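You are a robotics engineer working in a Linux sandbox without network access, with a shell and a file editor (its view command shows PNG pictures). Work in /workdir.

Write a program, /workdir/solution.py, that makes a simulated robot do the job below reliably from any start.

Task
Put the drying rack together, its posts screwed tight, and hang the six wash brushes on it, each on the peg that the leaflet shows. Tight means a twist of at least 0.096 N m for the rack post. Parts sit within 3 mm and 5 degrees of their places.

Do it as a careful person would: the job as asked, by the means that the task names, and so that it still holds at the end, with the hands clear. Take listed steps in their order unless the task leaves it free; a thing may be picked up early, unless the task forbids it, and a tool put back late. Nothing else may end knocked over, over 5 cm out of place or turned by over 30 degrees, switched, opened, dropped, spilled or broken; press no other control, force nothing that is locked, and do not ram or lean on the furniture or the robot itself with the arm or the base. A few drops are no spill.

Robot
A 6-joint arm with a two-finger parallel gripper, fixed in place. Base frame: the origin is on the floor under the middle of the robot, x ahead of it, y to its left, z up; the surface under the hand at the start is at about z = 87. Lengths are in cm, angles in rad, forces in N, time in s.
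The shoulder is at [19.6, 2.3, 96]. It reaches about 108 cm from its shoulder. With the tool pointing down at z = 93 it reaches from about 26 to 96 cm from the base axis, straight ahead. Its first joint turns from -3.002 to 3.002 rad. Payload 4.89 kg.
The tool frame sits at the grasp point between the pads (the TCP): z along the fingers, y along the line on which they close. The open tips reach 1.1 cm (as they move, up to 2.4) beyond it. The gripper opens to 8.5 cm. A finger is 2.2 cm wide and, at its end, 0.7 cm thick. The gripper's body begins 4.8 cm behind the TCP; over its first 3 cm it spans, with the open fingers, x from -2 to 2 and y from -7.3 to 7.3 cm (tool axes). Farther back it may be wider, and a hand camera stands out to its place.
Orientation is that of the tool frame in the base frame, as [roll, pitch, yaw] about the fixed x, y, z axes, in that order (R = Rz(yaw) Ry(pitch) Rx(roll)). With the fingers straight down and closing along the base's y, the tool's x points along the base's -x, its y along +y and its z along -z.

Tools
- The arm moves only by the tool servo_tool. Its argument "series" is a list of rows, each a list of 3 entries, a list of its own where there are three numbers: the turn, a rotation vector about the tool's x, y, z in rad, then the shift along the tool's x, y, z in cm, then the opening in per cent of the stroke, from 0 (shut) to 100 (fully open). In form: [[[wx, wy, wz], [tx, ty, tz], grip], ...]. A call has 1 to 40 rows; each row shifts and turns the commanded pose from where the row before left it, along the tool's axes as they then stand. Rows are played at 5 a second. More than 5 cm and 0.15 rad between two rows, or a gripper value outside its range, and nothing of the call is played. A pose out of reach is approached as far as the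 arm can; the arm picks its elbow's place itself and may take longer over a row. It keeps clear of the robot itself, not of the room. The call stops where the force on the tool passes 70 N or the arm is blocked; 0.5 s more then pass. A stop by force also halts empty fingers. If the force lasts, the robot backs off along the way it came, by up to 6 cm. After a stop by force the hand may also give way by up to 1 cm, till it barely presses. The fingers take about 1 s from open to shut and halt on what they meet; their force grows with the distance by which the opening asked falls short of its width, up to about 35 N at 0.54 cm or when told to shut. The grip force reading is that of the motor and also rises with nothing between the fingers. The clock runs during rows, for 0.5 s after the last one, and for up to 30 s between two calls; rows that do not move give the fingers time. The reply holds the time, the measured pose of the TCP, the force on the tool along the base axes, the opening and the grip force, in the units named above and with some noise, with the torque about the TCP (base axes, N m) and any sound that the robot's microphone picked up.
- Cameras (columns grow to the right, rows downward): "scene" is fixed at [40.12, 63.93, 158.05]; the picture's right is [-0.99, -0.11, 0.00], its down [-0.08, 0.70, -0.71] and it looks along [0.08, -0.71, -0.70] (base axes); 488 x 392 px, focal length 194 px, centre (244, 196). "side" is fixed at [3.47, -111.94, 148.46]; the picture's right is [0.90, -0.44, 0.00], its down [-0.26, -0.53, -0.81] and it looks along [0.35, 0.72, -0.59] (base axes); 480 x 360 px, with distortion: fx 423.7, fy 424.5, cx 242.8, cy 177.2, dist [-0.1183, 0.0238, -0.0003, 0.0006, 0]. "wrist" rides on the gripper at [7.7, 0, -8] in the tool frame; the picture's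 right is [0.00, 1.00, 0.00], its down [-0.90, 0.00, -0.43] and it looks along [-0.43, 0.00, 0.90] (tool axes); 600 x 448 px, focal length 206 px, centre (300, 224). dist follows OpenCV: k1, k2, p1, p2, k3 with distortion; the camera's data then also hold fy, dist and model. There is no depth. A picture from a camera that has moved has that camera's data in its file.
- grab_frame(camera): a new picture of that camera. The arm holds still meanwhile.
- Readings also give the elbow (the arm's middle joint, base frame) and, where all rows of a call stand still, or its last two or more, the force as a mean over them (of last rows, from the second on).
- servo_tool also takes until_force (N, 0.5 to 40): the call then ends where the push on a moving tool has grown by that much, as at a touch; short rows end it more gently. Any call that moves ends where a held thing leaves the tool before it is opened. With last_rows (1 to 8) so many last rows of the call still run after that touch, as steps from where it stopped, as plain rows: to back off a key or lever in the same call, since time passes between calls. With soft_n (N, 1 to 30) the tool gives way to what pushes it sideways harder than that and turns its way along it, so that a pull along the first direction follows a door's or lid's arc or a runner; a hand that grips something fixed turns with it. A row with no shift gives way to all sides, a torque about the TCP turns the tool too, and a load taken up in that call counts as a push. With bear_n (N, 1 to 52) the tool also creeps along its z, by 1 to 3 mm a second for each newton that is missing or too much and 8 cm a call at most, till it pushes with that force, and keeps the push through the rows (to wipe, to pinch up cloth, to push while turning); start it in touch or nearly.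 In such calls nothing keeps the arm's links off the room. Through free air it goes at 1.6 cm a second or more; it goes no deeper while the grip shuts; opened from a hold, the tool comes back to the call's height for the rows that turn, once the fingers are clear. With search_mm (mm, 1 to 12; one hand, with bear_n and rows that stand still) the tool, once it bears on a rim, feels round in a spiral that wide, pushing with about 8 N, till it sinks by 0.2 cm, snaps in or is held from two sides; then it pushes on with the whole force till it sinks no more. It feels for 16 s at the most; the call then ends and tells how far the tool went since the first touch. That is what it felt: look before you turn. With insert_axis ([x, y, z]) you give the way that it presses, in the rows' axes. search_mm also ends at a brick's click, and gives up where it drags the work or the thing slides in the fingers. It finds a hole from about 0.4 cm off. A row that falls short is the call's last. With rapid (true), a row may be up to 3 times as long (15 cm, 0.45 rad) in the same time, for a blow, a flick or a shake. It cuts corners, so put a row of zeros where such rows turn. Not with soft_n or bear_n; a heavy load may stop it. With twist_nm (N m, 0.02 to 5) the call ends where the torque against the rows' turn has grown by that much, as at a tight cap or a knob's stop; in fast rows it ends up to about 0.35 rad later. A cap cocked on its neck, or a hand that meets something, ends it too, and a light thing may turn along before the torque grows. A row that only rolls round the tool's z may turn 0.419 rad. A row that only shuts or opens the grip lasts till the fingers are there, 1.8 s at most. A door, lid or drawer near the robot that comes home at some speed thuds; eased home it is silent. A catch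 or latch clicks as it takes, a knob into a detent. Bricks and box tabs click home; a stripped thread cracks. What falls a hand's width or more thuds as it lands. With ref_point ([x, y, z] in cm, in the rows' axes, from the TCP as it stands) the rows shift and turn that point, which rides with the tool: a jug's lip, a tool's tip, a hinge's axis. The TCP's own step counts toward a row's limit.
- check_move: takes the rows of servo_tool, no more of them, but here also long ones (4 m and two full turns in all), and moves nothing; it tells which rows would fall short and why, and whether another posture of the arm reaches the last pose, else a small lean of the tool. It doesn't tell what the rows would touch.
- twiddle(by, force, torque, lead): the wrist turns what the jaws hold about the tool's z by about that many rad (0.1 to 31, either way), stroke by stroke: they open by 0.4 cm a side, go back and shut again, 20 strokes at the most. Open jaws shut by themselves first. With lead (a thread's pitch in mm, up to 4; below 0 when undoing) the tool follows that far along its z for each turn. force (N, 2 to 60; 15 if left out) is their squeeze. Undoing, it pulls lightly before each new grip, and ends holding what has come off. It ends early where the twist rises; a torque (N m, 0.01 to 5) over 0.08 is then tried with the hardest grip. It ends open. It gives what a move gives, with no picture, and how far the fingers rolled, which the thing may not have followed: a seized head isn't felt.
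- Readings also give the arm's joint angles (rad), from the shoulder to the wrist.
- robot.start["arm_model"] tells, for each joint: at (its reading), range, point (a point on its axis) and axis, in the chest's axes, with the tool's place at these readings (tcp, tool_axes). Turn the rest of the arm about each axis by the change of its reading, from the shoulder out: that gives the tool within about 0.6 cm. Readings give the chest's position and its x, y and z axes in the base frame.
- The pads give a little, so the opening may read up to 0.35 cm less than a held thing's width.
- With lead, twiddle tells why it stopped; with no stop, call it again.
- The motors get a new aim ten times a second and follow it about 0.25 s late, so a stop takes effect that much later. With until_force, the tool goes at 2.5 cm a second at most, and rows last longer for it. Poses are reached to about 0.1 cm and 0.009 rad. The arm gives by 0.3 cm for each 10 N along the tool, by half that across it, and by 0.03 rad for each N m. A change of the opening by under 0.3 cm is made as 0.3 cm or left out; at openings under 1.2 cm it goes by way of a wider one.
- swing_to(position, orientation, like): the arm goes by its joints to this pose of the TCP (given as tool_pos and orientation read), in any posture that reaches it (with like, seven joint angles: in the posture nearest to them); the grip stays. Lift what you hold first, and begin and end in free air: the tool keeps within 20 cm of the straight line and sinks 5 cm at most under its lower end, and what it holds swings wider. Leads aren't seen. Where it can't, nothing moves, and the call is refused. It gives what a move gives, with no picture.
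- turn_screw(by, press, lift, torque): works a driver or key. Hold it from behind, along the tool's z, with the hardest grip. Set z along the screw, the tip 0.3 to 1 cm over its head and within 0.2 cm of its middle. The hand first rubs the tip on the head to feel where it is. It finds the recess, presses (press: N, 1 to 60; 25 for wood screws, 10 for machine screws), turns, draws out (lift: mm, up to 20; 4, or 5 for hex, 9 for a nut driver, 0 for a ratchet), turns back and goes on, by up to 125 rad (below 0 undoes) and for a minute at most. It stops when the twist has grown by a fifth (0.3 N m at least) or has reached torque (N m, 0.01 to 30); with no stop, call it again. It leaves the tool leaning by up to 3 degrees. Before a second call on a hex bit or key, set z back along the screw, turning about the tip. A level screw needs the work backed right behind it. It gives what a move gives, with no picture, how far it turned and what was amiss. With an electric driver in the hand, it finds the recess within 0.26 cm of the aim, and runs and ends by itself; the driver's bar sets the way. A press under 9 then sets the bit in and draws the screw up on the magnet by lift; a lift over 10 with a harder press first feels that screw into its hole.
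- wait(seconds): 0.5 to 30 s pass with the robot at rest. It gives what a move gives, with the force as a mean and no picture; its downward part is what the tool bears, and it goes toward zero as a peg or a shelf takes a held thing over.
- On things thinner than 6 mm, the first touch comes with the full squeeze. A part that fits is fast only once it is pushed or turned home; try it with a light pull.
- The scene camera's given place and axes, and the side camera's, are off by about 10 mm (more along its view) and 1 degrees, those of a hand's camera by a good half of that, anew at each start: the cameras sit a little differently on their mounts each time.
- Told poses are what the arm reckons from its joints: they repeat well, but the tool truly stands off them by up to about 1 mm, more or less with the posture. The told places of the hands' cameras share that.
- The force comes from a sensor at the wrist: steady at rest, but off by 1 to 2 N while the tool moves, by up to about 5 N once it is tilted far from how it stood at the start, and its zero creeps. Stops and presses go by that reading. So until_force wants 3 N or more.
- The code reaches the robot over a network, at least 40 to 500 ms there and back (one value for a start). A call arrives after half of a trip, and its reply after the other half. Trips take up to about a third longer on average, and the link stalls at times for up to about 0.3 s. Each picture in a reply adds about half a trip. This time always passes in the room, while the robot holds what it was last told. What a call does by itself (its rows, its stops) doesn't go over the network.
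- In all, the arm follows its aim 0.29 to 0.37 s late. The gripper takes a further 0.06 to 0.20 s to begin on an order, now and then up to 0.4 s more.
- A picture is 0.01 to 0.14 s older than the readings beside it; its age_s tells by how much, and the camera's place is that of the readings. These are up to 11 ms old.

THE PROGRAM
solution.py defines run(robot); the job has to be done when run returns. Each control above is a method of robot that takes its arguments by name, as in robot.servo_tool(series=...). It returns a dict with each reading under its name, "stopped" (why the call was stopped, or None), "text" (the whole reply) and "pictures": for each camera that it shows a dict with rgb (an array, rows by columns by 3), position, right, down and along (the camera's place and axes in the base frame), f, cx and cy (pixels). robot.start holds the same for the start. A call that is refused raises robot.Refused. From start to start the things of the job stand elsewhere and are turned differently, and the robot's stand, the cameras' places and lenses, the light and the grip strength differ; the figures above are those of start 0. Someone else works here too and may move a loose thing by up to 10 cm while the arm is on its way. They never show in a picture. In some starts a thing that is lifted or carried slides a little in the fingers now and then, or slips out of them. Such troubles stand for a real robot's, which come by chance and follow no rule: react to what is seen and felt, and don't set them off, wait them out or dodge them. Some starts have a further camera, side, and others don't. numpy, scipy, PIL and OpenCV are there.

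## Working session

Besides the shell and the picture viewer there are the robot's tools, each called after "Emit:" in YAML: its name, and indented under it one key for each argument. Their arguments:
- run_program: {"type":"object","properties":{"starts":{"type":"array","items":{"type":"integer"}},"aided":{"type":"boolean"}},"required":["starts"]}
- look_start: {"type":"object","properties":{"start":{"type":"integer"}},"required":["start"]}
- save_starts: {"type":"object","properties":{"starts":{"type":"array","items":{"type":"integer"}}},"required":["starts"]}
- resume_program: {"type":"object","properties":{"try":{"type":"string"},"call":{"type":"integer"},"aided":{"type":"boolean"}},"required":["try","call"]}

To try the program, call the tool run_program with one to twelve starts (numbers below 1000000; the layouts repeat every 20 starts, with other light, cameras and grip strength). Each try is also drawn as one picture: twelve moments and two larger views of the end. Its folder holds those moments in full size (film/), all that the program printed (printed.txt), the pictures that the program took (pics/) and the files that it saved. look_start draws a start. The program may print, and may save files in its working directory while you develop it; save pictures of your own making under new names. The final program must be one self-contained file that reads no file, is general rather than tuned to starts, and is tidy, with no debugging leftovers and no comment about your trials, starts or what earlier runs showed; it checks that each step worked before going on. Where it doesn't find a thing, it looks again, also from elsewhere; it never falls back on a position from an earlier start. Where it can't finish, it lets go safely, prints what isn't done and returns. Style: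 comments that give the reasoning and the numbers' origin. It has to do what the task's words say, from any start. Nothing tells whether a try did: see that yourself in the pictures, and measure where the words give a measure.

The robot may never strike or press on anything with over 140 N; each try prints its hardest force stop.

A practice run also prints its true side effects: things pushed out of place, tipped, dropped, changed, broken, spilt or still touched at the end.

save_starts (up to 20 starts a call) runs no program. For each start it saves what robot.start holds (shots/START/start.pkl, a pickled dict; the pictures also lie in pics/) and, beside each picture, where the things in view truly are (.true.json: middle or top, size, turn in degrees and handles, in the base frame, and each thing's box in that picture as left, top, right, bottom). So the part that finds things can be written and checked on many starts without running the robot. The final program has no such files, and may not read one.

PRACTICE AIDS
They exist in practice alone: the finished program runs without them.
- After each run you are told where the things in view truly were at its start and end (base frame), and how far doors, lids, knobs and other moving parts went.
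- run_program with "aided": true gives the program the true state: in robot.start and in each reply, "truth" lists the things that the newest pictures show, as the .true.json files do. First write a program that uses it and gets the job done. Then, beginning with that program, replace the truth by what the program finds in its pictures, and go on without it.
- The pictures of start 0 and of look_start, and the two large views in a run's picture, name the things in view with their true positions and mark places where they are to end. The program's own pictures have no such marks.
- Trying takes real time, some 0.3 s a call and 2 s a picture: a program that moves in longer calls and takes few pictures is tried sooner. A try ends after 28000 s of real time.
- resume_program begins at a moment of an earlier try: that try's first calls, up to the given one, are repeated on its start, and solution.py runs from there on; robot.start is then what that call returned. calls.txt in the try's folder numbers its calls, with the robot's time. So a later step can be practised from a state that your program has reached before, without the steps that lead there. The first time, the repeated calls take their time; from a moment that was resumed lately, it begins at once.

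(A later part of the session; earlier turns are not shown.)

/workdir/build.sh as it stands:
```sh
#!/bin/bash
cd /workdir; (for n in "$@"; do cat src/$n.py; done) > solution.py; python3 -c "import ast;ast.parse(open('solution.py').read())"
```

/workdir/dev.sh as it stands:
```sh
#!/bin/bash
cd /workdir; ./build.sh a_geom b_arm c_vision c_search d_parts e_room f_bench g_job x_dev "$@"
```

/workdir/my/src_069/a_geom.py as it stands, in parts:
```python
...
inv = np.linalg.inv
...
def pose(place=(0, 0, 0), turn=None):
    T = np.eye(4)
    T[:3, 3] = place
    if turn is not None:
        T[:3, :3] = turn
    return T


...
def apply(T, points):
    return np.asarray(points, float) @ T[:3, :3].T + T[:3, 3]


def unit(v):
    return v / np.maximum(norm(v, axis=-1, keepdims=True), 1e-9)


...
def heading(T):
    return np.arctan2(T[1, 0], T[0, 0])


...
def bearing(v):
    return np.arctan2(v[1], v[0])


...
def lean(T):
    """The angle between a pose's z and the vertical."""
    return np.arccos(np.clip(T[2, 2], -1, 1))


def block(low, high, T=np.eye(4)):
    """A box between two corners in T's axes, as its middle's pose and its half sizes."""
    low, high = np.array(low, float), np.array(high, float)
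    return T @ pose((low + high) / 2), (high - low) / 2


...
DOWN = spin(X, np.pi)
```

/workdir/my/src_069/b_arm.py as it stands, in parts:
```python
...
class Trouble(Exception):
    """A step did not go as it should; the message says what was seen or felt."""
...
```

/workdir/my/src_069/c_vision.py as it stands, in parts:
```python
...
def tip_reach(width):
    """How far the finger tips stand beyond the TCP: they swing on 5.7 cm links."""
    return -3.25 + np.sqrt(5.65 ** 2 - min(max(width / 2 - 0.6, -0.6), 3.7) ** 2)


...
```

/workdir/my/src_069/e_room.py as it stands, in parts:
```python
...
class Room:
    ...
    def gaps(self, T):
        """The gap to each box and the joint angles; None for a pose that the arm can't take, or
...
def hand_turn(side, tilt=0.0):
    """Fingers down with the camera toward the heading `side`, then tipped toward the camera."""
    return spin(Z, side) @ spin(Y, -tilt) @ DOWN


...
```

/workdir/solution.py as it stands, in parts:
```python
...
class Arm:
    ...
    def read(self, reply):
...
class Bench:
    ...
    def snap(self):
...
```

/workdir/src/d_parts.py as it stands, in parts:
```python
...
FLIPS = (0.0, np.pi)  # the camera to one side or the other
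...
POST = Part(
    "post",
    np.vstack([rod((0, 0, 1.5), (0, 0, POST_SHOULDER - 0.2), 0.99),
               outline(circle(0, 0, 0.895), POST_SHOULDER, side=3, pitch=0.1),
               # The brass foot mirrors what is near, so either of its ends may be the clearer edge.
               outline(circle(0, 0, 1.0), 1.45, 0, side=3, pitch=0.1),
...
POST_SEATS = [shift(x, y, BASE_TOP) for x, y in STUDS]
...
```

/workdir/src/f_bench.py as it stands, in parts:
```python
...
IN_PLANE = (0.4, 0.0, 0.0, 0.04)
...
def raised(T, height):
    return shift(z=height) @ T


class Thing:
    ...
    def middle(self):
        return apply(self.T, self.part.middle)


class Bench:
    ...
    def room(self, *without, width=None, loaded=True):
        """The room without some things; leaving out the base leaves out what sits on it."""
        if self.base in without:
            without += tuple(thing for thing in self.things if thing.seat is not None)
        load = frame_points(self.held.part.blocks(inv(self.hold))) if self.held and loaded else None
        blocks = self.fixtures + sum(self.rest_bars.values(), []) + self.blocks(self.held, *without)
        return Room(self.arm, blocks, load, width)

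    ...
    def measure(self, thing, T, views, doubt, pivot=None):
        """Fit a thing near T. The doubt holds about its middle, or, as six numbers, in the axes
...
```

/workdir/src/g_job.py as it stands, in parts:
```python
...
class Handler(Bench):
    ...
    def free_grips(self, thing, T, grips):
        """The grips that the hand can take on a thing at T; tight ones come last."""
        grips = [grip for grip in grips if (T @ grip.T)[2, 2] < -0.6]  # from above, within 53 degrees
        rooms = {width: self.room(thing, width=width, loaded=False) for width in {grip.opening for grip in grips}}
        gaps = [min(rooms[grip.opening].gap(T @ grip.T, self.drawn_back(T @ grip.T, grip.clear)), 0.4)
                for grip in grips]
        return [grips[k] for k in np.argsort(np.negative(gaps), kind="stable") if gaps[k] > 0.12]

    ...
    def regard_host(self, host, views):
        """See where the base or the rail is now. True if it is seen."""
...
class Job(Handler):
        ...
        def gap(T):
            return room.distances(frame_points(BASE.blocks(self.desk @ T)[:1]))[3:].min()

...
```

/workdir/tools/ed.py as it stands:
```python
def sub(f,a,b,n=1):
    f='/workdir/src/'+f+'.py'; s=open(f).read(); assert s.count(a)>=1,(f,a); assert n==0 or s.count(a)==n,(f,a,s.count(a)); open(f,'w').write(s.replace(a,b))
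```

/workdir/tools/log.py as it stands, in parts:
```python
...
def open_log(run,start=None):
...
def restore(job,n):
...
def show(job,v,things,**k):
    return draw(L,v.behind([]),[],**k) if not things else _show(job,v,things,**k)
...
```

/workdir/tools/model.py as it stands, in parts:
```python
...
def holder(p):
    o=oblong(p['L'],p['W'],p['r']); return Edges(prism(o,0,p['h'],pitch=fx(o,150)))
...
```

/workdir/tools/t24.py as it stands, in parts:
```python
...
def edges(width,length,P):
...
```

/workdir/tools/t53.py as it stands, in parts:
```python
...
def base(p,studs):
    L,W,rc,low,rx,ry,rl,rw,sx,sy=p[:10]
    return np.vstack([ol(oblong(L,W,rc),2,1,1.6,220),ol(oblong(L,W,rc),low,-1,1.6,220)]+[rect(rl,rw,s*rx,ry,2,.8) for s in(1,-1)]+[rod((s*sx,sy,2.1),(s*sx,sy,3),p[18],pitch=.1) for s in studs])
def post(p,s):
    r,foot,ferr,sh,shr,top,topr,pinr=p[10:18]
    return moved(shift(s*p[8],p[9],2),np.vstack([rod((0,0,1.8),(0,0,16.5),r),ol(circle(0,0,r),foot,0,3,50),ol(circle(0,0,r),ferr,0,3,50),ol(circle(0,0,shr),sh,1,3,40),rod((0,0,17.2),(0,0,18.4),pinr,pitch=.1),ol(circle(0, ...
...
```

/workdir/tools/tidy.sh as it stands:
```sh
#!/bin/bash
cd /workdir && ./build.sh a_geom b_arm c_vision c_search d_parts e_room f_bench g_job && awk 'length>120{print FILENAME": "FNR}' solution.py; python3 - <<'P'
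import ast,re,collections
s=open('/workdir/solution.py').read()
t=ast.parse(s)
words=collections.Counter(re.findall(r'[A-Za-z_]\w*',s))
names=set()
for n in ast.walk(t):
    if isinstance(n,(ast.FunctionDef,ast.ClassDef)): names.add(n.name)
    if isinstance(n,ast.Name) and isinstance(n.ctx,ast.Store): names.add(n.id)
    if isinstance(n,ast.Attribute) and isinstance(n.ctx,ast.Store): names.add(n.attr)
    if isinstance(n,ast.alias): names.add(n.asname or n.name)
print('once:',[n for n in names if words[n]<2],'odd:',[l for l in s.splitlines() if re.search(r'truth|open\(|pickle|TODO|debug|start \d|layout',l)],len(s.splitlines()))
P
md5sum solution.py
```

```bash
cd /workdir/tools && cat > /tmp/e5.py <<'P'
from ed import sub
sub('g_job', '''            if not self.regard_host(host, [view]):
                self.base.lost = True
                raise Trouble("the %s is not where it was" % host.part.name)
''', '''            # A hand on its side, as it stands a fallen post up, sees too little of the base to doubt it.
            if not self.regard_host(host, [view]) and (host is self.rail or lean(view.hand @ DOWN) < 0.9):
                self.base.lost = True
                raise Trouble("the %s is not where it was" % host.part.name)
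''')
P
PYTHONPATH=. python3 /tmp/e5.py; cat > t127.py <<'P'
from log import *
for run,truthpost in (('074_start449',None),):
    job=open_log(run); n=len(job.G)-1
    v=restore(job,n); post=job.posts[1]
    D=inv(job.desk)
    print('post',apply(D,post.middle).round(1),(D@post.T)[:3,2].round(2),'other',apply(D,job.posts[0].middle).round(1),'holder',apply(D,job.holder.middle).round(1),np.degrees(heading(D@job.holder.T)))
    print('jar zone',[(apply(D@m,-h).round(1),apply(D@m,h).round(1)) for m,h in job.fixtures[-1:]])
    job.arm.width=1.37
    along=post.T[:3,2]; side=unit(np.cross(along,Z)); away=side if side@job.desk[:3,1]<0 else -side
    top=apply(post.T,POST.edges.place)[:,2].max()+tip_reach(1.37); room=job.room(post)
    for sl in (0,3.5,-3.5,7,-7):
        for back in (.7,0):
            for flip in FLIPS:
                at=pose(np.r_[(post.middle+sl*along)[:2],top]-back*away)@hand_turn(bearing(away)+flip)
                g=room.gaps(at)[0]
                print(sl,back,round(flip,1),None if g is None else (g[1:].min().round(2),g[1:].argmin()+1),round(room.gap(at,pose((1.8+2*back)*away)@at),2))
    for d in (0,.5,1,1.5,2,3):
        print(d,len(job.free_grips(post,pose(d*away)@post.T,POST.grips)))
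    cv2.imwrite('/workdir/my/o.png',np.hstack([show(job,restore(job,k),[post],k=1,crop=False) for k in (n-1,n)]))
P
python3 t127.py
```

```text
post [-22.8   6.3   1. ] [-1.   -0.03  0.  ] other [-24.3  -1.6  10.6] holder [-21.5  -0.1   1.2] -151.11143662440517
jar zone [(array([-55. ,   6.4,  -0. ]), array([-22. ,  30. ,  18.2]))]
0 0.7 0.0 (np.float64(-4.76), np.int64(3)) -4.76
0 0.7 3.1 (np.float64(-4.76), np.int64(3)) -4.76
0 0 0.0 (np.float64(-4.06), np.int64(3)) -4.06
0 0 3.1 (np.float64(-4.06), np.int64(3)) -4.06
3.5 0.7 0.0 (np.float64(-4.66), np.int64(3)) -4.66
3.5 0.7 3.1 (np.float64(-7.4), np.int64(3)) -7.4
3.5 0 0.0 (np.float64(-3.96), np.int64(3)) -3.96
3.5 0 3.1 (np.float64(-7.4), np.int64(3)) -7.4
-3.5 0.7 0.0 (np.float64(-3.03), np.int64(3)) -3.03
-3.5 0.7 3.1 (np.float64(-3.03), np.int64(3)) -3.03
-3.5 0 0.0 (np.float64(-2.33), np.int64(3)) -2.33
-3.5 0 3.1 (np.float64(-2.33), np.int64(3)) -2.33
7 0.7 0.0 (np.float64(-4.56), np.int64(3)) -4.56
7 0.7 3.1 (np.float64(-7.4), np.int64(3)) -7.4
7 0 0.0 (np.float64(-3.86), np.int64(3)) -3.86
7 0 3.1 (np.float64(-7.4), np.int64(3)) -7.4
-7 0.7 0.0 (np.float64(-0.6), np.int64(3)) -0.6
-7 0.7 3.1 (np.float64(-2.22), np.int64(2)) -2.22
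-7 0 0.0 (np.float64(-0.58), np.int64(3)) -0.58
-7 0 3.1 (np.float64(-1.66), np.int64(2)) -1.66
0 0
0.5 0
1 0
1.5 0
2 0
3 0
```

```bash
cd /workdir/tools && cat > t128.py <<'P'
from log import *
import re
for run in ('074_start449','070_start449','070_start453'):
    job=open_log(run); n=len(job.G)-1
    v=restore(job,n); D=inv(job.desk)
    post=min(job.posts,key=lambda p:abs(p.T[2,2])); other=[p for p in job.posts if p is not post][0]
    print(run,'post',apply(D,post.middle).round(1),(D@post.T)[:3,2].round(2),'other',apply(D,other.middle).round(1),'holder',apply(D,job.holder.middle).round(1))
    along=post.T[:3,2]; side=unit(np.cross(along,Z)); away=side if side@job.desk[:3,1]<0 else -side
    for case in ('as is','other gone','jar far'):
        if case=='other gone': other.T=job.base.T@POST_SEATS[1]
        if case=='jar far': job.fixtures[-1]=block((-55,8.5,0),(-27,30,18.2),job.desk)
        print(' ',case,[len(job.free_grips(post,pose(d*away)@post.T,POST.grips)) for d in (0,.5,1,1.5,2,3)])
P
python3 t128.py
```

```text
074_start449 post [-22.8   6.3   1. ] [-1.   -0.03  0.  ] other [-24.3  -1.6  10.6] holder [-21.5  -0.1   1.2]
  as is [0, 0, 0, 0, 0, 0]
  other gone [0, 0, 0, 0, 0, 0]
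  jar far [0, 0, 0, 0, 0, 2]
070_start449 post [-23.9   6.5   1.1] [-1.    0.05  0.  ] other [-24.3  -1.6  10.6] holder [-21.5  -0.1   1.2]
  as is [0, 0, 0, 0, 0, 0]
  other gone [0, 0, 0, 0, 0, 0]
  jar far [0, 0, 0, 0, 0, 2]
070_start453 post [-25.4   7.5   1.1] [-0.99  0.13 -0.  ] other [-26.4   0.5  10.6] holder [-23.2   0.8   1.1]
  as is [0, 0, 0, 0, 0, 0]
  other gone [0, 0, 0, 0, 0, 0]
  jar far [0, 0, 0, 0, 0, 0]
```

```bash
cd /workdir && python3 tools/mkresume.py 074_start444 123 && ./dev.sh z_res y19 && python3 -c "import ast;ast.parse(open('solution.py').read())" && sed -n 121,125p runs/074_start444/calls.txt
```

```text
121 397.4 s servo_tool
122 398.8 s servo_tool
123 400.9 s servo_tool
124 404.3 s servo_tool
125 404.7 s grab_frame
```

Emit:
resume_program:
  try: "074_start444"
  call: 123

```text
start 444: the program ran to its end; ended at 869 s after 106 calls; force stops 0; side effects: none; picture: runs/075_start444/film.png
truly, at the start (base frame, cm): drying rack base middle [47.4, -58.2, 88.6], turned -85.0 degrees; drip dish middle [37.1, -51.6, 87.8], turned -91.0 degrees; drip dish middle [36.5, -64.7, 87.8], turned -98.0 degrees; peg rail middle [26.8, -62.0, 87.8], turned -97.0 degrees; red wash brush middle [33.2, -29.7, 88.5], turned -80.0 degrees; yellow wash brush middle [31.3, -17.6, 88.5], turned -80.0 degrees; green wash brush middle [34.9, -37.7, 88.5], turned -80.0 degrees; blue wash brush middle [32.4, -21.5, 88.5], turned -80.0 degrees; white wash brush middle [34.6, -33.6, 88.5], turned -80.0 degrees; black wash brush middle [33.5, -25.5, 88.5], turned -80.0 degrees; rack post middle [50.1, -23.7, 97.6], turned -106.0 degrees; rack post middle [48.4, -29.9, 97.6], turned -106.0 degrees; brush rest middle [34.0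, -27.5, 87.6], turned -80.0 degrees; post holder middle [49.3, -26.8, 88.1], turned -106.0 degrees; lid middle [62.0, -24.0, 103.7], turned -180.0 degrees; glass storage jar middle [62.0, -24.0, 95.2], turned -180.0 degrees
truly, at the end (base frame, cm): drying rack base middle [47.5, -58.4, 88.6], turned -85.0 degrees; drip dish middle [45.3, -52.8, 89.1], turned -85.0 degrees; drip dish middle [46.4, -64.3, 89.1], turned -85.0 degrees; peg rail middle [26.8, -62.0, 87.8], turned -97.0 degrees; red wash brush middle [33.2, -29.7, 88.5], turned -80.0 degrees; yellow wash brush middle [31.3, -17.6, 88.5], turned -80.0 degrees; green wash brush middle [34.9, -37.7, 88.5], turned -80.0 degrees; blue wash brush middle [32.4, -21.5, 88.5], turned -80.0 degrees; white wash brush middle [34.6, -33.6, 88.5], turned -80.0 degrees; black wash brush middle [33.5, -25.5, 88.5], turned -80.0 degrees; rack post middle [49.3, -50.6, 98.4], turned 86.0 degrees; rack post middle [50.7, -65.7, 98.4], turned 20.0 degrees; drying rack leaflet middle [66.4, -57.1, 100.3], turned -92.0 degrees; lid middle [62.0, -24.0, 103.7], turned -180.0 degrees; post holder middle [49.3, -26.8, 88.1], turned -106.0 degrees; brush rest middle [34.0, -27.5, 87.6], turned -80.0 degrees
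truly, parts that move: art cupboard drawer slides from 0 (shut) to 445 (open) mm: 0 at the start, 0 to 0 on the way, 0 at the end
 -0.062 -0.     0.     0.    -0.001] mid [ 47.42  -58.295  88.649]
      fit post v[35] s0.65 l0.92 n277 step [ 0.043  0.054  0.    -0.     0.     0.   ] mid [ 49.18  -50.554  98.449]
                                                                                                                                                                                                                                                                                                                                                                                                                                                                                                                                                                                                                                                                                                                                                                                                                                                                                                                                                                                                                                                                                                                                                                                                                                                                                                                                                                                                                                                                                                                                                                                                                                                                                                                                                                                                                                                                                                                                                                            
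  found post [  0.1 -12.9   0.9] z[ 1.   -0.01  0.  ]
#10 right post: the post is not where it was
  found post [  0.1 -12.9   0.9] z[ 1.   -0.01  0.  ]
#34 right post: the post is not where it was
  found post [  0.2 -12.9   0.9] z[ 1.   -0.01 -0.  ]
#61 right post: the post stands on its stud, and has to be taken from above
  found post [ 7.8  2.6 11.8] z[ 0. -0.  1.]
posts [(True, True), (True, True)]
cpu 46
```

```bash
cd /workdir/tools && grep -B2 "^right post: the post is not where" ../runs/075_start444/printed.txt ../runs/074_start444/printed.txt ../runs/072_start444/printed.txt | grep "fit post" | cut -c1-170; cat > t129.py <<'P'
from log import *
import re
ims=[]
for run in ('075_start444','074_start444','072_start444'):
    L_=open('/workdir/runs/%s/printed.txt'%run).read().splitlines()
    job=open_log(run)
    for i,l in enumerate(L_):
        if l.startswith('right post: the post is not where'):
            n=int(re.search(r'v\[(\d+)\]',L_[i-1]).group(1))
            v=restore(job,n); post=job.posts[1]
            a=job.measure(post,post.T,[v],IN_PLANE); b=job.measure(post,post.T,[v],(0.4,0.15,0.01,0.04))
            c=job.measure(post,raised(post.T,job.table+1.0-post.middle[2]),[v],IN_PLANE)
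            print(run,n,round(post.middle[2]-job.table,2),[(round(f.score,2),round(f.likeness,2),round(apply(f.T,POST.middle)[2]-job.table,2)) for f in (a,b,c)])
            ims.append(show(job,v,[(post,a.T)],k=1,crop=False,label='%s v%d'%(run[:3],n)))
cv2.imwrite('/workdir/my/o.png',np.vstack([np.hstack(ims[i:i+2]) for i in range(0,4,2)]))
P
python3 t129.py
```

```text
../runs/075_start444/printed.txt-      fit post v[4] s0.47 l0.85 n269 step [ 0.     0.008 -0.119 -0.003 -0.     0.   ] mid [ 34.61  -59.308  87.945]
../runs/075_start444/printed.txt-      fit post v[16] s0.44 l0.94 n269 step [ 0.    -0.036 -0.01  -0.005 -0.    -0.   ] mid [ 34.609 -59.414  87.954]
../runs/074_start444/printed.txt-      fit post v[66] s0.43 l0.94 n269 step [ 0.    -0.021 -0.088 -0.008 -0.     0.   ] mid [ 34.595 -59.386  87.892]
../runs/074_start444/printed.txt-      fit post v[93] s0.44 l0.85 n269 step [-0.    -0.045  0.104 -0.002  0.     0.   ] mid [ 34.411 -59.283  88.018]
../runs/072_start444/printed.txt-      fit post v[36] s0.42 l0.89 n269 step [ 0.     0.011 -0.144 -0.002 -0.    -0.   ] mid [ 34.046 -54.258  87.889]
075_start444 4 10.6 [(0.0, np.float64(0.0), np.float64(10.6)), (0.0, np.float64(0.0), np.float64(10.6)), (0.0, np.float64(0.0), np.float64(1.0))]
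075_start444 16 10.6 [(0.0, np.float64(0.0), np.float64(10.6)), (0.0, np.float64(0.0), np.float64(10.6)), (0.0, np.float64(0.0), np.float64(1.0))]
074_start444 66 10.6 [(0.0, np.float64(0.0), np.float64(10.6)), (0.0, np.float64(0.0), np.float64(10.6)), (0.0, np.float64(0.0), np.float64(1.0))]
074_start444 93 10.6 [(0.0, np.float64(0.0), np.float64(10.6)), (0.0, np.float64(0.0), np.float64(10.6)), (0.0, np.float64(0.0), np.float64(1.0))]
072_start444 36 0.86 [(np.float64(0.42), np.float64(0.89), np.float64(0.86)), (np.float64(0.66), np.float64(0.88), np.float64(1.09)), (np.float64(0.49), np.float64(0.88), np.float64(1.0))]
```

```bash
cd /workdir/tools && sed -i 's/post=job.posts\[1\]/post=min(job.posts,key=lambda p:abs(p.T[2,2]))/' t129.py && python3 t129.py
```

```text
075_start444 4 0.9 [(np.float64(0.47), np.float64(0.85), np.float64(0.9)), (np.float64(0.67), np.float64(0.84), np.float64(1.09)), (np.float64(0.56), np.float64(0.85), np.float64(1.0))]
075_start444 16 0.91 [(np.float64(0.44), np.float64(0.94), np.float64(0.91)), (np.float64(0.74), np.float64(0.93), np.float64(1.15)), (np.float64(0.57), np.float64(0.94), np.float64(1.0))]
074_start444 66 0.84 [(np.float64(0.43), np.float64(0.94), np.float64(0.84)), (np.float64(0.62), np.float64(0.94), np.float64(1.1)), (np.float64(0.61), np.float64(0.94), np.float64(1.0))]
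074_start444 93 0.97 [(np.float64(0.44), np.float64(0.85), np.float64(0.97)), (np.float64(0.62), np.float64(0.86), np.float64(1.05)), (np.float64(0.57), np.float64(0.85), np.float64(1.0))]
072_start444 36 0.86 [(np.float64(0.42), np.float64(0.89), np.float64(0.86)), (np.float64(0.66), np.float64(0.88), np.float64(1.09)), (np.float64(0.49), np.float64(0.88), np.float64(1.0))]
```

```bash
cd /workdir/tools && cat > /tmp/e6.py <<'P'
from ed import sub
sub('g_job', '''        found = self.measure(thing, thing.T, [self.snap()], IN_PLANE)
        if not found.good:
            thing.lost = True
''', '''        view = self.snap()
        found = self.measure(thing, thing.T, [view], IN_PLANE)
        if not found.good:  # the height of a thing that fell is known only to 0.2 cm
            found = self.measure(thing, thing.T, [view], (0.4, 0.15, 0.01, 0.04))
        if not found.good:
            thing.lost = True
''')
P
PYTHONPATH=. python3 /tmp/e6.py; cd ..; tools/tidy.sh; ./dev.sh y18; python3 -c "import ast;ast.parse(open('solution.py').read())"
```

```text
once: [] odd: [] 2147
4d3a91ec906c6d7bd89b2422599217ab  solution.py
```

Emit:
run_program:
  starts: [454,455,456,457,458,459,462,463]

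```text
start 454: the program ran to its end; ended at 627 s after 193 calls; force stops 0; side effects: none; picture: runs/076_start454/film.png
truly, at the start (base frame, cm): drying rack base middle [47.6, -65.2, 88.6], turned -85.0 degrees; drip dish middle [35.9, -55.6, 87.8], turned -91.0 degrees; drip dish middle [37.2, -68.4, 87.8], turned -90.0 degrees; peg rail middle [28.0, -63.4, 87.8], turned -91.0 degrees; red wash brush middle [31.5, -35.2, 88.5], turned -100.0 degrees; yellow wash brush middle [33.9, -23.2, 88.5], turned -100.0 degrees; green wash brush middle [30.4, -43.4, 88.5], turned -100.0 degrees; blue wash brush middle [33.5, -27.3, 88.5], turned -100.0 degrees; white wash brush middle [31.5, -39.4, 88.5], turned -100.0 degrees; black wash brush middle [33.2, -31.4, 88.5], turned -100.0 degrees; rack post middle [45.0, -37.0, 97.6], turned -90.0 degrees; rack post middle [45.1, -43.4, 97.6], turned -90.0 degrees; lid middle [62.0, -29.0, 103.7], turned -180.0 degrees; glass storage jar middle [62.0, -29.0, 95.2], turned -180.0 degrees; post holder middle [45.0, -40.2, 88.1], turned -90.0 degrees; brush rest middle [33.0, -33.4, 87.6], turned -100.0 degrees
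truly, at the end (base frame, cm): drying rack base middle [46.2, -63.8, 88.6], turned -85.0 degrees; drip dish middle [43.9, -58.3, 89.1], turned -85.0 degrees; drip dish middle [45.0, -69.7, 89.1], turned -85.0 degrees; peg rail middle [28.0, -63.4, 87.8], turned -91.0 degrees; red wash brush middle [31.5, -35.2, 88.5], turned -100.0 degrees; yellow wash brush middle [33.9, -23.2, 88.5], turned -100.0 degrees; green wash brush middle [30.4, -43.4, 88.5], turned -100.0 degrees; blue wash brush middle [33.5, -27.3, 88.5], turned -100.0 degrees; white wash brush middle [31.5, -39.4, 88.5], turned -100.0 degrees; black wash brush middle [33.2, -31.4, 88.5], turned -100.0 degrees; rack post middle [48.0, -56.0, 98.4], turned 173.0 degrees; rack post middle [49.4, -71.2, 98.4], turned 45.0 degrees; post holder middle [45.0, -40.2, 88.1], turned -90.0 degrees; drying rack leaflet middle [67.1, -61.6, 100.3], turned -90.0 degrees; lid middle [62.0, -29.0, 103.7], turned -180.0 degrees; brush rest middle [33.0, -33.4, 87.6], turned -100.0 degrees
truly, parts that move: art cupboard drawer slides from 0 (shut) to 445 (open) mm: 0 at the start, 0 to 0 on the way, 0 at the end
.183 -63.736  88.609]
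      fit post v[59] s0.65 l0.97 n277 step [ 0.049  0.075  0.    -0.    -0.     0.   ] mid [ 47.924 -55.995  98.409]
                                                                                                                                                                                                                                                                                                                                                                                                                                                                                                                                                                                                                                                                                                                                                                                                                                                                                                                                                                                                                                                                                                                                                                                                                                                                                                                                                                                                                                                                                                                                                                                                                                                                                                                                                                                                                                                                                                                                                                            
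#42 left dish: it slipped out of the fingers
  found dish [-13.  -11.8   0.8] z[-0.  0.  1.]
#105 right post: TEST DROP row 21 at [-3.4  0.6 15.2]
  found post [4.9 0.2 3.8] z[ 0.25 -0.95  0.21]
#131 right post: the post stands on its stud, and has to be taken from above
  found post [ 6.1  1.2 11.8] z[0. 0. 1.]
#161 left post: TEST DROP row 11 at [-19.2   0.6  15.1]
  found post [-20.7   0.9  10.6] z[-0.  0.  1.]
posts [(True, True), (True, True)]
cpu 74

start 455: the program ran to its end; ended at 607 s after 220 calls; force stops 0; side effects: none; picture: runs/076_start455/film.png
truly, at the start (base frame, cm): drying rack base middle [43.4, -63.8, 88.6], turned -77.0 degrees; drip dish middle [29.1, -56.2, 87.8], turned -92.0 degrees; drip dish middle [31.8, -69.3, 87.8], turned -86.0 degrees; peg rail middle [21.6, -60.4, 87.8], turned -92.0 degrees; red wash brush middle [24.7, -32.9, 88.5], turned -90.0 degrees; yellow wash brush middle [24.9, -20.6, 88.5], turned -90.0 degrees; green wash brush middle [25.1, -41.1, 88.5], turned -90.0 degrees; blue wash brush middle [25.3, -24.7, 88.5], turned -90.0 degrees; white wash brush middle [25.5, -37.0, 88.5], turned -90.0 degrees; black wash brush middle [25.7, -28.8, 88.5], turned -90.0 degrees; rack post middle [42.6, -36.9, 97.6], turned -61.0 degrees; rack post middle [45.7, -42.6, 97.6], turned -61.0 degrees; brush rest middle [25.9, -30.8, 87.6], turned -90.0 degrees; post holder middle [44.1, -39.7, 88.1], turned -61.0 degrees
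truly, at the end (base frame, cm): drying rack base middle [41.9, -64.2, 88.6], turned -71.0 degrees; drip dish middle [38.5, -59.2, 89.1], turned -71.0 degrees; drip dish middle [42.2, -70.2, 89.1], turned -71.0 degrees; peg rail middle [21.6, -60.4, 87.8], turned -92.0 degrees; red wash brush middle [24.7, -32.9, 88.5], turned -90.0 degrees; yellow wash brush middle [24.9, -20.6, 88.5], turned -90.0 degrees; green wash brush middle [25.1, -41.1, 88.5], turned -90.0 degrees; blue wash brush middle [25.3, -24.7, 88.5], turned -90.0 degrees; white wash brush middle [25.5, -37.0, 88.5], turned -90.0 degrees; black wash brush middle [25.7, -28.8, 88.5], turned -90.0 degrees; rack post middle [42.6, -36.9, 97.6], turned -61.0 degrees; rack post middle [46.5, -57.6, 88.0], turned -165.0 degrees; drying rack leaflet middle [62.3, -61.5, 100.3], turned -90.0 degrees; post holder middle [44.1, -39.7, 88.1], turned -61.0 degrees; art cupboard drawer middle [37.6, -55.0, 73.9], slid to 0.0 (shut 0.0, open 44.5); dropper middle [35.0, -83.0, 87.7], turned -160.0 degrees
truly, parts that move: art cupboard drawer slides from 0 (shut) to 445 (open) mm: 0 at the start, 0 to 0 on the way, 0 at the end
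                                                                                                                                                                                                                                                                                                                                                                                                                                                                                                                                                                                                                                                                                                                                                                                                                                                                                                                                                                                                                                                                                                                                                                                                                                                                                                                                                                                                                                                                     
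#73 right post: TEST DROP row 4 at [-14.8   6.   15.1]
  found post [-5.4  5.9  1. ] z[1.   0.   0.02]
#110 right post: the fingers can't get at the post as it lay
  found post [-5.4  5.9  1. ] z[ 1. -0.  0.]
#123 right post: the fingers can't get at the post as it lay
  found post [-5.4  5.1  0.9] z[1.   0.01 0.01]
#132 right post: the fingers can't get at the post as it lay
  found post [-5.5  5.1  0.9] z[1.   0.01 0.02]
#141 right post: the fingers can't get at the post as it lay
  found post [-5.5  5.1  0.9] z[1.   0.01 0.02]
#154 right post: the fingers can't get at the post as it lay
  found post [-5.5  4.4  0.8] z[ 1.    0.04 -0.  ]
#173 right post: the fingers can't get at the post as it lay
  found post [-5.5  4.4  0.7] z[ 1.    0.04 -0.  ]
#192 right post: the fingers can't get at the post as it lay
  found post [-5.5  4.4  0.8] z[1.   0.04 0.  ]
#211 right post: the fingers can't get at the post as it lay
  found post [-5.5  4.4  0.8] z[1.   0.04 0.  ]
#220 right post: the fingers can't get at the post as it lay
posts [(False, False), (False, False)]
cpu 178

start 456: the program ran to its end; ended at 382 s after 165 calls; force stops 0; side effects: none; picture: runs/076_start456/film.png
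truly, at the start (base frame, cm): drying rack base middle [58.7, -69.8, 88.6], turned 98.0 degrees; drip dish middle [47.4, -56.9, 87.8], turned -102.0 degrees; drip dish middle [47.6, -73.2, 87.8], turned -80.0 degrees; peg rail middle [37.7, -69.2, 87.8], turned -81.0 degrees; red wash brush middle [41.1, -38.8, 88.5], turned -94.0 degrees; yellow wash brush middle [42.1, -26.5, 88.5], turned -94.0 degrees; green wash brush middle [41.0, -47.0, 88.5], turned -94.0 degrees; blue wash brush middle [42.2, -30.7, 88.5], turned -94.0 degrees; white wash brush middle [41.6, -42.9, 88.5], turned -94.0 degrees; black wash brush middle [42.4, -34.8, 88.5], turned -94.0 degrees; rack post middle [56.2, -41.7, 97.6], turned -95.0 degrees; rack post middle [55.6, -48.1, 97.6], turned -95.0 degrees; lid middle [72.0, -34.0, 103.7], turned -180.0 degrees; glass storage jar middle [72.0, -34.0, 95.2], turned -180.0 degrees; brush rest middle [42.4, -36.8, 87.6], turned -94.0 degrees; post holder middle [55.9, -44.9, 88.1], turned -95.0 degrees
truly, at the end (base frame, cm): drying rack base middle [47.7, -63.5, 88.6], turned -83.0 degrees; drip dish middle [45.3, -58.0, 89.1], turned -83.0 degrees; drip dish middle [46.8, -69.4, 89.1], turned -83.0 degrees; peg rail middle [37.7, -69.2, 87.8], turned -81.0 degrees; red wash brush middle [41.1, -38.8, 88.5], turned -94.0 degrees; yellow wash brush middle [42.1, -26.5, 88.5], turned -94.0 degrees; green wash brush middle [41.0, -47.0, 88.5], turned -94.0 degrees; blue wash brush middle [42.2, -30.7, 88.5], turned -94.0 degrees; white wash brush middle [41.6, -42.9, 88.5], turned -94.0 degrees; black wash brush middle [42.4, -34.8, 88.5], turned -94.0 degrees; rack post middle [56.2, -41.7, 97.6], turned -95.0 degrees; rack post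 middle [58.4, -71.7, 88.0], turned -151.0 degrees; dropper middle [50.0, -88.0, 87.7], turned -160.0 degrees; drying rack leaflet middle [77.1, -66.9, 100.3], turned -90.0 degrees; art cupboard drawer middle [52.7, -60.0, 73.9], slid to 0.0 (shut 0.0, open 44.5); post holder middle [55.9, -44.9, 88.1], turned -95.0 degrees
truly, parts that move: art cupboard drawer slides from 0 (shut) to 445 (open) mm: 0 at the start, 0 to 0 on the way, 0 at the end
                                                                                                                                                                                                                                                                                                                                                                                                                                                                                                                                                                                                                                                                                                                                                                                                                                                                                                                                                                                                                                                                                                                                                                                                                                                                                                                                                                                                                                                                                                                                                                                                                                                                                                                                                                                                                               
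#108 right post: TEST DROP row 16 at [-8.1 -5.2 15.1]
  found post [ 1.9 -0.7  1. ] z[0.93 0.37 0.  ]
#126 right post: there is no room to lay the post down
#126 right post: there is no room to lay the post down
  found post [ 1.9 -0.7  0.9] z[0.93 0.37 0.01]
#144 right post: there is no room to lay the post down
#144 right post: there is no room to lay the post down
#144 right post: there is no room to lay the post down
#144 right post: there is no room to lay the post down
  found post [ 1.8 -0.7  1. ] z[0.93 0.37 0.01]
#162 right post: there is no room to lay the post down
#162 right post: there is no room to lay the post down
#162 right post: there is no room to lay the post down
posts [(False, False), (False, False)]
cpu 101

start 457: the program ran to its end; ended at 643 s after 176 calls; force stops 0; side effects: none; picture: runs/076_start457/film.png
truly, at the start (base frame, cm): drying rack base middle [27.0, -67.8, 88.6], turned -144.0 degrees; drip dish middle [27.0, -51.7, 87.8], turned -129.0 degrees; drip dish middle [14.3, -63.9, 87.8], turned -136.0 degrees; peg rail middle [15.1, -50.1, 87.8], turned -140.0 degrees; red wash brush middle [38.8, -36.7, 88.5], turned -133.0 degrees; yellow wash brush middle [47.3, -27.8, 88.5], turned -133.0 degrees; green wash brush middle [33.5, -43.0, 88.5], turned -133.0 degrees; blue wash brush middle [44.8, -31.0, 88.5], turned -133.0 degrees; white wash brush middle [36.6, -40.2, 88.5], turned -133.0 degrees; black wash brush middle [42.3, -34.3, 88.5], turned -133.0 degrees; rack post middle [47.9, -46.6, 97.6], turned -122.0 degrees; rack post middle [44.5, -52.0, 97.6], turned -122.0 degrees; post holder middle [46.2, -49.3, 88.1], turned -122.0 degrees; brush rest middle [41.1, -36.0, 87.6],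 turned -133.0 degrees; lid middle [62.2, -53.7, 103.7], turned 135.0 degrees; glass storage jar middle [62.2, -53.7, 95.2], turned 135.0 degrees
truly, at the end (base frame, cm): drying rack base middle [27.0, -67.9, 88.6], turned -144.0 degrees; drip dish middle [30.7, -63.1, 89.1], turned -144.0 degrees; drip dish middle [21.3, -69.9, 89.1], turned -144.0 degrees; peg rail middle [15.1, -50.1, 87.8], turned -140.0 degrees; red wash brush middle [38.8, -36.7, 88.5], turned -133.0 degrees; yellow wash brush middle [47.3, -27.8, 88.5], turned -133.0 degrees; green wash brush middle [33.5, -43.0, 88.5], turned -133.0 degrees; blue wash brush middle [44.8, -31.0, 88.5], turned -133.0 degrees; white wash brush middle [36.6, -40.2, 88.5], turned -133.0 degrees; black wash brush middle [42.3, -34.3, 88.5], turned -133.0 degrees; rack post middle [47.9, -46.6, 97.6], turned -122.0 degrees; rack post middle [49.5, -56.0, 88.0], turned -45.0 degrees; lid middle [62.2, -53.7, 103.7], turned 135.0 degrees; post holder middle [46.2, -49.3, 88.1], turned -122.0 degrees; glass storage jar middle [62.2, -53.7, 95.2], turned 135.0 degrees; drying rack leaflet middle [43.7, -78.4, 100.3], turned -134.0 degrees
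truly, parts that move: art cupboard drawer slides from 0 (shut) to 445 (open) mm: 0 at the start, 0 to 0 on the way, 0 at the end
                                                                                                                                                                                                                                                                                                                                                                                                                                                                                                                                                                                                                                                                                                                                                                                                                                                                                                                                                                                                                                                                                                                                                                                                                                                                                                                                                                                                                      
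#77 right post: TEST DROP row 15 at [-9.3 -0.3 15.1]
  found post [-25.2   3.4   1. ] z[-0.99 -0.17  0.  ]
#86 right post: the fingers can't get at the post as it lay
  found post [-25.2   3.7   1.1] z[-0.98 -0.18  0.  ]
#91 right post: the fingers can't get at the post as it lay
  found post [-25.1   3.4   1. ] z[-0.99 -0.17  0.  ]
#106 right post: the fingers can't get at the post as it lay
  found post [-25.2   3.6   1. ] z[-0.99 -0.14  0.  ]
#111 right post: the fingers can't get at the post as it lay
  found post [-25.2   3.4   0.9] z[-0.99 -0.17  0.  ]
#126 right post: the fingers can't get at the post as it lay
  found post [-25.2   3.7   1. ] z[-0.98 -0.18  0.  ]
#131 right post: the fingers can't get at the post as it lay
  found post [-25.1   3.4   1. ] z[-0.99 -0.17  0.  ]
#146 right post: the fingers can't get at the post as it lay
  found post [-25.1   3.4   1. ] z[-0.98 -0.17  0.  ]
#161 right post: the fingers can't get at the post as it lay
  found post [-25.2   3.4   1. ] z[-0.99 -0.17  0.  ]
#176 right post: the fingers can't get at the post as it lay
posts [(False, False), (False, False)]
cpu 291

start 458: the program ran to its end; ended at 612 s after 229 calls; force stops 0; side effects: none; picture: runs/076_start458/film.png
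truly, at the start (base frame, cm): drying rack base middle [48.5, -58.5, 88.6], turned -87.0 degrees; drip dish middle [39.3, -50.5, 87.8], turned -91.0 degrees; drip dish middle [37.5, -63.7, 87.8], turned -90.0 degrees; peg rail middle [27.1, -54.9, 87.8], turned -76.0 degrees; red wash brush middle [35.4, -30.1, 88.5], turned -92.0 degrees; yellow wash brush middle [36.0, -17.8, 88.5], turned -92.0 degrees; green wash brush middle [35.5, -38.3, 88.5], turned -92.0 degrees; blue wash brush middle [36.2, -21.9, 88.5], turned -92.0 degrees; white wash brush middle [36.0, -34.2, 88.5], turned -92.0 degrees; black wash brush middle [36.5, -26.0, 88.5], turned -92.0 degrees; rack post middle [50.6, -28.2, 97.6], turned -106.0 degrees; rack post middle [48.9, -34.3, 97.6], turned -106.0 degrees; brush rest middle [36.6, -28.1, 87.6], turned -92.0 degrees
truly, at the end (base frame, cm): drying rack base middle [46.9, -58.4, 88.6], turned -95.0 degrees; drip dish middle [45.8, -52.5, 89.1], turned -95.0 degrees; drip dish middle [44.7, -64.0, 89.1], turned 85.0 degrees; peg rail middle [27.1, -54.9, 87.8], turned -76.0 degrees; red wash brush middle [35.4, -30.1, 88.5], turned -92.0 degrees; yellow wash brush middle [36.0, -17.8, 88.5], turned -92.0 degrees; green wash brush middle [35.5, -38.3, 88.5], turned -92.0 degrees; blue wash brush middle [36.2, -21.9, 88.5], turned -92.0 degrees; white wash brush middle [36.0, -34.2, 88.5], turned -92.0 degrees; black wash brush middle [36.5, -26.0, 88.5], turned -92.0 degrees; rack post middle [50.6, -28.2, 97.6], turned -106.0 degrees; rack post middle [35.4, -59.2, 88.0], turned -177.0 degrees; dropper middle [40.0, -78.0, 87.7], turned -160.0 degrees; art cupboard drawer middle [42.7, -50.0, 73.9], slid to 0.0 (shut 0.0, open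 44.5); drying rack leaflet middle [65.8, -57.1, 100.3], turned -90.0 degrees; brush rest middle [36.6, -28.1, 87.6], turned -92.0 degrees
truly, parts that move: art cupboard drawer slides from 0 (shut) to 445 (open) mm: 0 at the start, 0 to 0 on the way, 0 at the end
                                                                                                                                                                                                                                                                                                                                                                                                                                                                                                                                                                                                                                                                                                                                                                                                                                                                                                                                                                                                                                                                                                                                                                                                                                                                                                                                               
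#58 right dish: the dish can't be made out in the fingers
  found dish [ 0.2 -9.8  0.8] z[ 0. -0.  1.]
#95 right post: TEST DROP row 28 at [ 0.5  2.3 15.1]
  found post [13.3  5.9  1. ] z[ 1.   -0.06  0.  ]
#110 right post: the fingers can't get at the post as it lay
  found post [13.3  6.   1. ] z[ 1.   -0.06  0.  ]
#123 right post: the fingers can't get at the post as it lay
  found post [13.3  5.1  1.1] z[ 1.   -0.06 -0.  ]
#136 right post: the fingers can't get at the post as it lay
  found post [13.2  4.3  1. ] z[ 1.   -0.06  0.  ]
#145 right post: the fingers can't get at the post as it lay
  found post [13.2  4.3  1. ] z[ 1.   -0.06  0.  ]
#164 right post: the fingers can't get at the post as it lay
  found post [13.2  4.3  0.9] z[ 1.   -0.06 -0.  ]
#183 right post: the fingers can't get at the post as it lay
  found post [13.2  4.3  1. ] z[ 1.   -0.06  0.  ]
#196 right post: the fingers can't get at the post as it lay
  found post [13.2  5.2  1. ] z[ 1.   -0.06  0.  ]
#209 right post: the fingers can't get at the post as it lay
  found post [13.2  3.5  0.9] z[ 1.   -0.05  0.  ]
#229 right post: the post has to be taken another way
posts [(False, False), (False, False)]
cpu 151

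start 459: the program ran to its end; ended at 494 s after 204 calls; force stops 0; side effects: none; picture: runs/076_start459/film.png
truly, at the start (base frame, cm): drying rack base middle [50.1, -58.6, 88.6], turned 91.0 degrees; drip dish middle [37.6, -54.5, 87.8], turned -62.0 degrees; drip dish middle [36.0, -68.5, 87.8], turned -63.0 degrees; peg rail middle [26.5, -64.5, 87.8], turned -92.0 degrees; red wash brush middle [33.2, -36.8, 88.5], turned -84.0 degrees; yellow wash brush middle [32.1, -24.5, 88.5], turned -84.0 degrees; green wash brush middle [34.5, -44.9, 88.5], turned -84.0 degrees; blue wash brush middle [32.9, -28.5, 88.5], turned -84.0 degrees; white wash brush middle [34.5, -40.7, 88.5], turned -84.0 degrees; black wash brush middle [33.8, -32.6, 88.5], turned -84.0 degrees; rack post middle [48.3, -29.8, 97.6], turned -99.0 degrees; rack post middle [47.3, -36.1, 97.6], turned -99.0 degrees; lid middle [62.0, -29.0, 103.7], turned 180.0 degrees; glass storage jar middle [62.0, -29.0, 95.2], turned 180.0 degrees; post holder middle [47.8, -32.9, 88.1], turned -99.0 degrees; brush rest middle [34.2, -34.6, 87.6], turned -84.0 degrees
truly, at the end (base frame, cm): drying rack base middle [48.7, -58.5, 88.6], turned -93.0 degrees; drip dish middle [47.4, -52.7, 89.1], turned -93.0 degrees; drip dish middle [46.7, -64.2, 89.1], turned -93.0 degrees; peg rail middle [26.5, -64.5, 87.8], turned -92.0 degrees; red wash brush middle [33.2, -36.8, 88.5], turned -84.0 degrees; yellow wash brush middle [32.1, -24.5, 88.5], turned -84.0 degrees; green wash brush middle [34.5, -44.9, 88.5], turned -84.0 degrees; blue wash brush middle [32.9, -28.5, 88.5], turned -84.0 degrees; white wash brush middle [34.5, -40.7, 88.5], turned -84.0 degrees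; black wash brush middle [33.8, -32.6, 88.5], turned -84.0 degrees; rack post middle [48.3, -29.8, 97.6], turned -99.0 degrees; rack post middle [55.2, -64.6, 88.0], turned 1.0 degrees; drying rack leaflet middle [67.3, -61.6, 100.3], turned -90.0 degrees; dropper middle [40.0, -83.0, 87.7], turned -160.0 degrees; art cupboard drawer middle [42.6, -55.0, 73.9], slid to 0.0 (shut 0.0, open 44.5); post holder middle [47.8, -32.9, 88.1], turned -99.0 degrees
truly, parts that move: art cupboard drawer slides from 0 (shut) to 445 (open) mm: 0 at the start, 0 to 0 on the way, 0 at the end
                                                                                                                                                                                                                                                                                                                                                                                                                                                                                                                                                                                                                                                                                                                                                                                                                                                                                                                                                                                                                                                                                                                                                                                                                                                                                                                                                              
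#75 right dish: the fingers met something 0.5 cm before the dish
  found dish [ 15.4 -15.5   0.8] z[-0. -0.  1.]
#109 right post: TEST DROP row 27 at [ 0.7  1.1 15.1]
  found post [6.1 5.5 1.1] z[ 1. -0.  0.]
#128 right post: the fingers can't get at the post as it lay
  found post [6.1 5.3 1.1] z[ 1.    0.02 -0.  ]
#141 right post: the fingers can't get at the post as it lay
  found post [6.1 4.9 1.1] z[ 1.    0.01 -0.  ]
#150 right post: the fingers can't get at the post as it lay
  found post [6.1 4.9 1.1] z[ 1.    0.01 -0.  ]
#159 right post: the fingers can't get at the post as it lay
  found post [6.1 4.9 1.1] z[ 1.    0.01 -0.  ]
#168 right post: the fingers can't get at the post as it lay
  found post [6.1 4.9 1.1] z[ 1.    0.01 -0.  ]
#177 right post: the fingers can't get at the post as it lay
  found post [6.1 4.9 1.1] z[ 1.    0.01 -0.  ]
#186 right post: the fingers can't get at the post as it lay
  found post [6.1 4.9 1.1] z[ 1.    0.01 -0.  ]
#195 right post: the fingers can't get at the post as it lay
  found post [6.1 4.9 1.1] z[ 1.    0.01 -0.  ]
#204 right post: the fingers can't get at the post as it lay
posts [(False, False), (False, False)]
cpu 128

start 462: the program ran to its end; ended at 519 s after 139 calls; force stops 0; side effects: none; picture: runs/076_start462/film.png
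truly, at the start (base frame, cm): drying rack base middle [54.7, -66.8, 88.6], turned -96.0 degrees; drip dish middle [43.3, -60.8, 87.8], turned -103.0 degrees; drip dish middle [44.8, -73.7, 87.8], turned -92.0 degrees; peg rail middle [32.8, -66.8, 87.8], turned -89.0 degrees; red wash brush middle [36.2, -38.0, 88.5], turned -102.0 degrees; yellow wash brush middle [39.0, -26.0, 88.5], turned -102.0 degrees; green wash brush middle [35.0, -46.2, 88.5], turned -102.0 degrees; blue wash brush middle [38.5, -30.1, 88.5], turned -102.0 degrees; white wash brush middle [36.2, -42.2, 88.5], turned -102.0 degrees; black wash brush middle [38.1, -34.2, 88.5], turned -102.0 degrees; rack post middle [55.0, -39.7, 97.6], turned -117.0 degrees; rack post middle [52.2, -45.4, 97.6], turned -117.0 degrees
truly, at the end (base frame, cm): drying rack base middle [47.6, -63.0, 88.6], turned -96.0 degrees; drip dish middle [46.4, -57.1, 89.1], turned -96.0 degrees; drip dish middle [45.2, -68.5, 89.1], turned -96.0 degrees; peg rail middle [32.8, -66.8, 87.8], turned -89.0 degrees; red wash brush middle [36.2, -38.0, 88.5], turned -102.0 degrees; yellow wash brush middle [39.0, -26.0, 88.5], turned -102.0 degrees; green wash brush middle [35.0, -46.2, 88.5], turned -102.0 degrees; blue wash brush middle [38.5, -30.1, 88.5], turned -102.0 degrees; white wash brush middle [36.2, -42.2, 88.5], turned -102.0 degrees; black wash brush middle [38.1, -34.2, 88.5], turned -102.0 degrees; rack post middle [50.9, -55.7, 98.4], turned 64.0 degrees; rack post middle [49.2, -70.8, 98.4], turned 123.0 degrees; post holder middle [53.6, -42.5, 88.1], turned -117.0 degrees; lid middle [67.0, -34.0, 103.7], turned -180.0 degrees; brush rest middle [37.8, -36.3, 87.6], turned -102.0 degrees; drying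 rack leaflet middle [72.3, -66.5, 100.3], turned -90.0 degrees
truly, parts that move: art cupboard drawer slides from 0 (shut) to 445 (open) mm: 0 at the start, 0 to 0 on the way, 0 at the end
fit base v[40] s0.74 l0.92 n553 step [-0.08  -0.011  0.    -0.    -0.     0.003] mid [ 47.493 -62.915  88.619]
      fit base v[40] s0.74 l0.92 n553 step [-0.081 -0.011  0.    -0.    -0.     0.003] mid [ 47.493 -62.913  88.619]
      fit base v[40] s0.74 l0.92 n553 step [-0.082 -0.011  0.    -0.    -0.     0.003] mid [ 47.493 -62.913  88.619]
      fit post v[40] s0.66 l0.92 n275 step [0.061 0.049 0.    0.    0.    0.   ] mid [ 50.737 -55.682  98.419]
                                                                                                                                                                                                                                                                                                                                                                                                                                                                                                                                                                                                                                                                                                                                                                                                                                                                                                                                                                                                                                                                                                                                                                                                                                                                                                                                                                                                                                                                                                                                                                                                                                                                                                                                                                                                                     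                                                                                                                                                       
#84 right post: TEST DROP row 11 at [-10.2  -4.9  15.2]
  found post [-12.1  -4.8  11.4] z[0. 0. 1.]
posts [(True, True), (True, True)]
cpu 52

start 463: the program ran to its end; ended at 810 s after 220 calls; force stops 0; side effects: none; picture: runs/076_start463/film.png
truly, at the start (base frame, cm): drying rack base middle [47.2, -70.2, 88.6], turned -99.0 degrees; drip dish middle [35.9, -57.8, 87.8], turned -96.0 degrees; drip dish middle [35.7, -74.0, 87.8], turned -83.0 degrees; peg rail middle [27.8, -73.6, 87.8], turned -89.0 degrees; red wash brush middle [32.6, -40.4, 88.5], turned -89.0 degrees; yellow wash brush middle [32.7, -28.1, 88.5], turned -89.0 degrees; green wash brush middle [33.1, -48.6, 88.5], turned -89.0 degrees; blue wash brush middle [33.1, -32.2, 88.5], turned -89.0 degrees; white wash brush middle [33.4, -44.5, 88.5], turned -89.0 degrees; black wash brush middle [33.6, -36.3, 88.5], turned -89.0 degrees; rack post middle [45.3, -34.4, 97.6], turned -86.0 degrees; rack post middle [45.7, -40.7, 97.6], turned -86.0 degrees; brush rest middle [33.8, -38.3, 87.6], turned -89.0 degrees; post holder middle [45.5, -37.5, 88.1], turned -86.0 degrees
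truly, at the end (base frame, cm): drying rack base middle [44.8, -65.0, 88.6], turned -99.0 degrees; drip dish middle [44.0, -59.1, 89.1], turned -99.0 degrees; drip dish middle [42.1, -70.5, 89.1], turned -99.0 degrees; peg rail middle [27.8, -73.6, 87.8], turned -89.0 degrees; red wash brush middle [31.7, -41.4, 88.5], turned -105.0 degrees; yellow wash brush middle [32.7, -28.1, 88.5], turned -90.0 degrees; green wash brush middle [33.1, -48.6, 88.5], turned -89.0 degrees; blue wash brush middle [33.1, -32.2, 88.5], turned -90.0 degrees; white wash brush middle [33.4, -44.6, 88.5], turned -91.0 degrees; black wash brush middle [36.1, -36.9, 88.5], turned -76.0 degrees; rack post middle [48.4, -57.9, 98.4], turned 158.0 degrees; rack post middle [46.0, -72.9, 98.4], turned -71.0 degrees; lid middle [62.0, -34.0, 103.7], turned 180.0 degrees; post holder middle [45.5, -37.6, 88.1], turned -86.0 degrees; brush rest middle [33.8, -38.3, 87.6], turned -90.0 degrees; drying rack leaflet middle [66.0, -67.0, 100.3], turned -92.0 degrees
truly, parts that move: art cupboard drawer slides from 0 (shut) to 445 (open) mm: 0 at the start, 0 to 0 on the way, 0 at the end
                                                                                                                                                                                                                                                                                                                                                                                                                                                                                                                                                                                                                                                                                                                                                                                                                                                                                                                                                                                                                                                                                                                                                                                                                                                                  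                                                                                                                                                                                                                                                                                                                                                                                                                                                                                                                                                                                                                                                                                                   
#85 right post: TEST DROP row 19 at [-11.8  -3.3  15.2]
  found post [-11.9 -16.8   2.4] z[ 0.25 -0.97 -0.06]
#115 right post: the post stands on its stud, and has to be taken from above
  found post [ 3.1 -0.8 11.8] z[-0.  0.  1.]
#145 left post: TEST DROP row 25 at [-31.4 -13.1  15.1]
  found post [-22.2  -5.1   1.3] z[ 0.55  0.83 -0.08]
#167 left post: the post has to be taken another way
  found post [ -3.6 -13.1   1. ] z[-1. -0.  0.]
#197 left post: the post stands on its stud, and has to be taken from above
  found post [-12.3  -0.8  11.9] z[0. 0. 1.]
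posts [(True, True), (True, True)]
cpu 89
```

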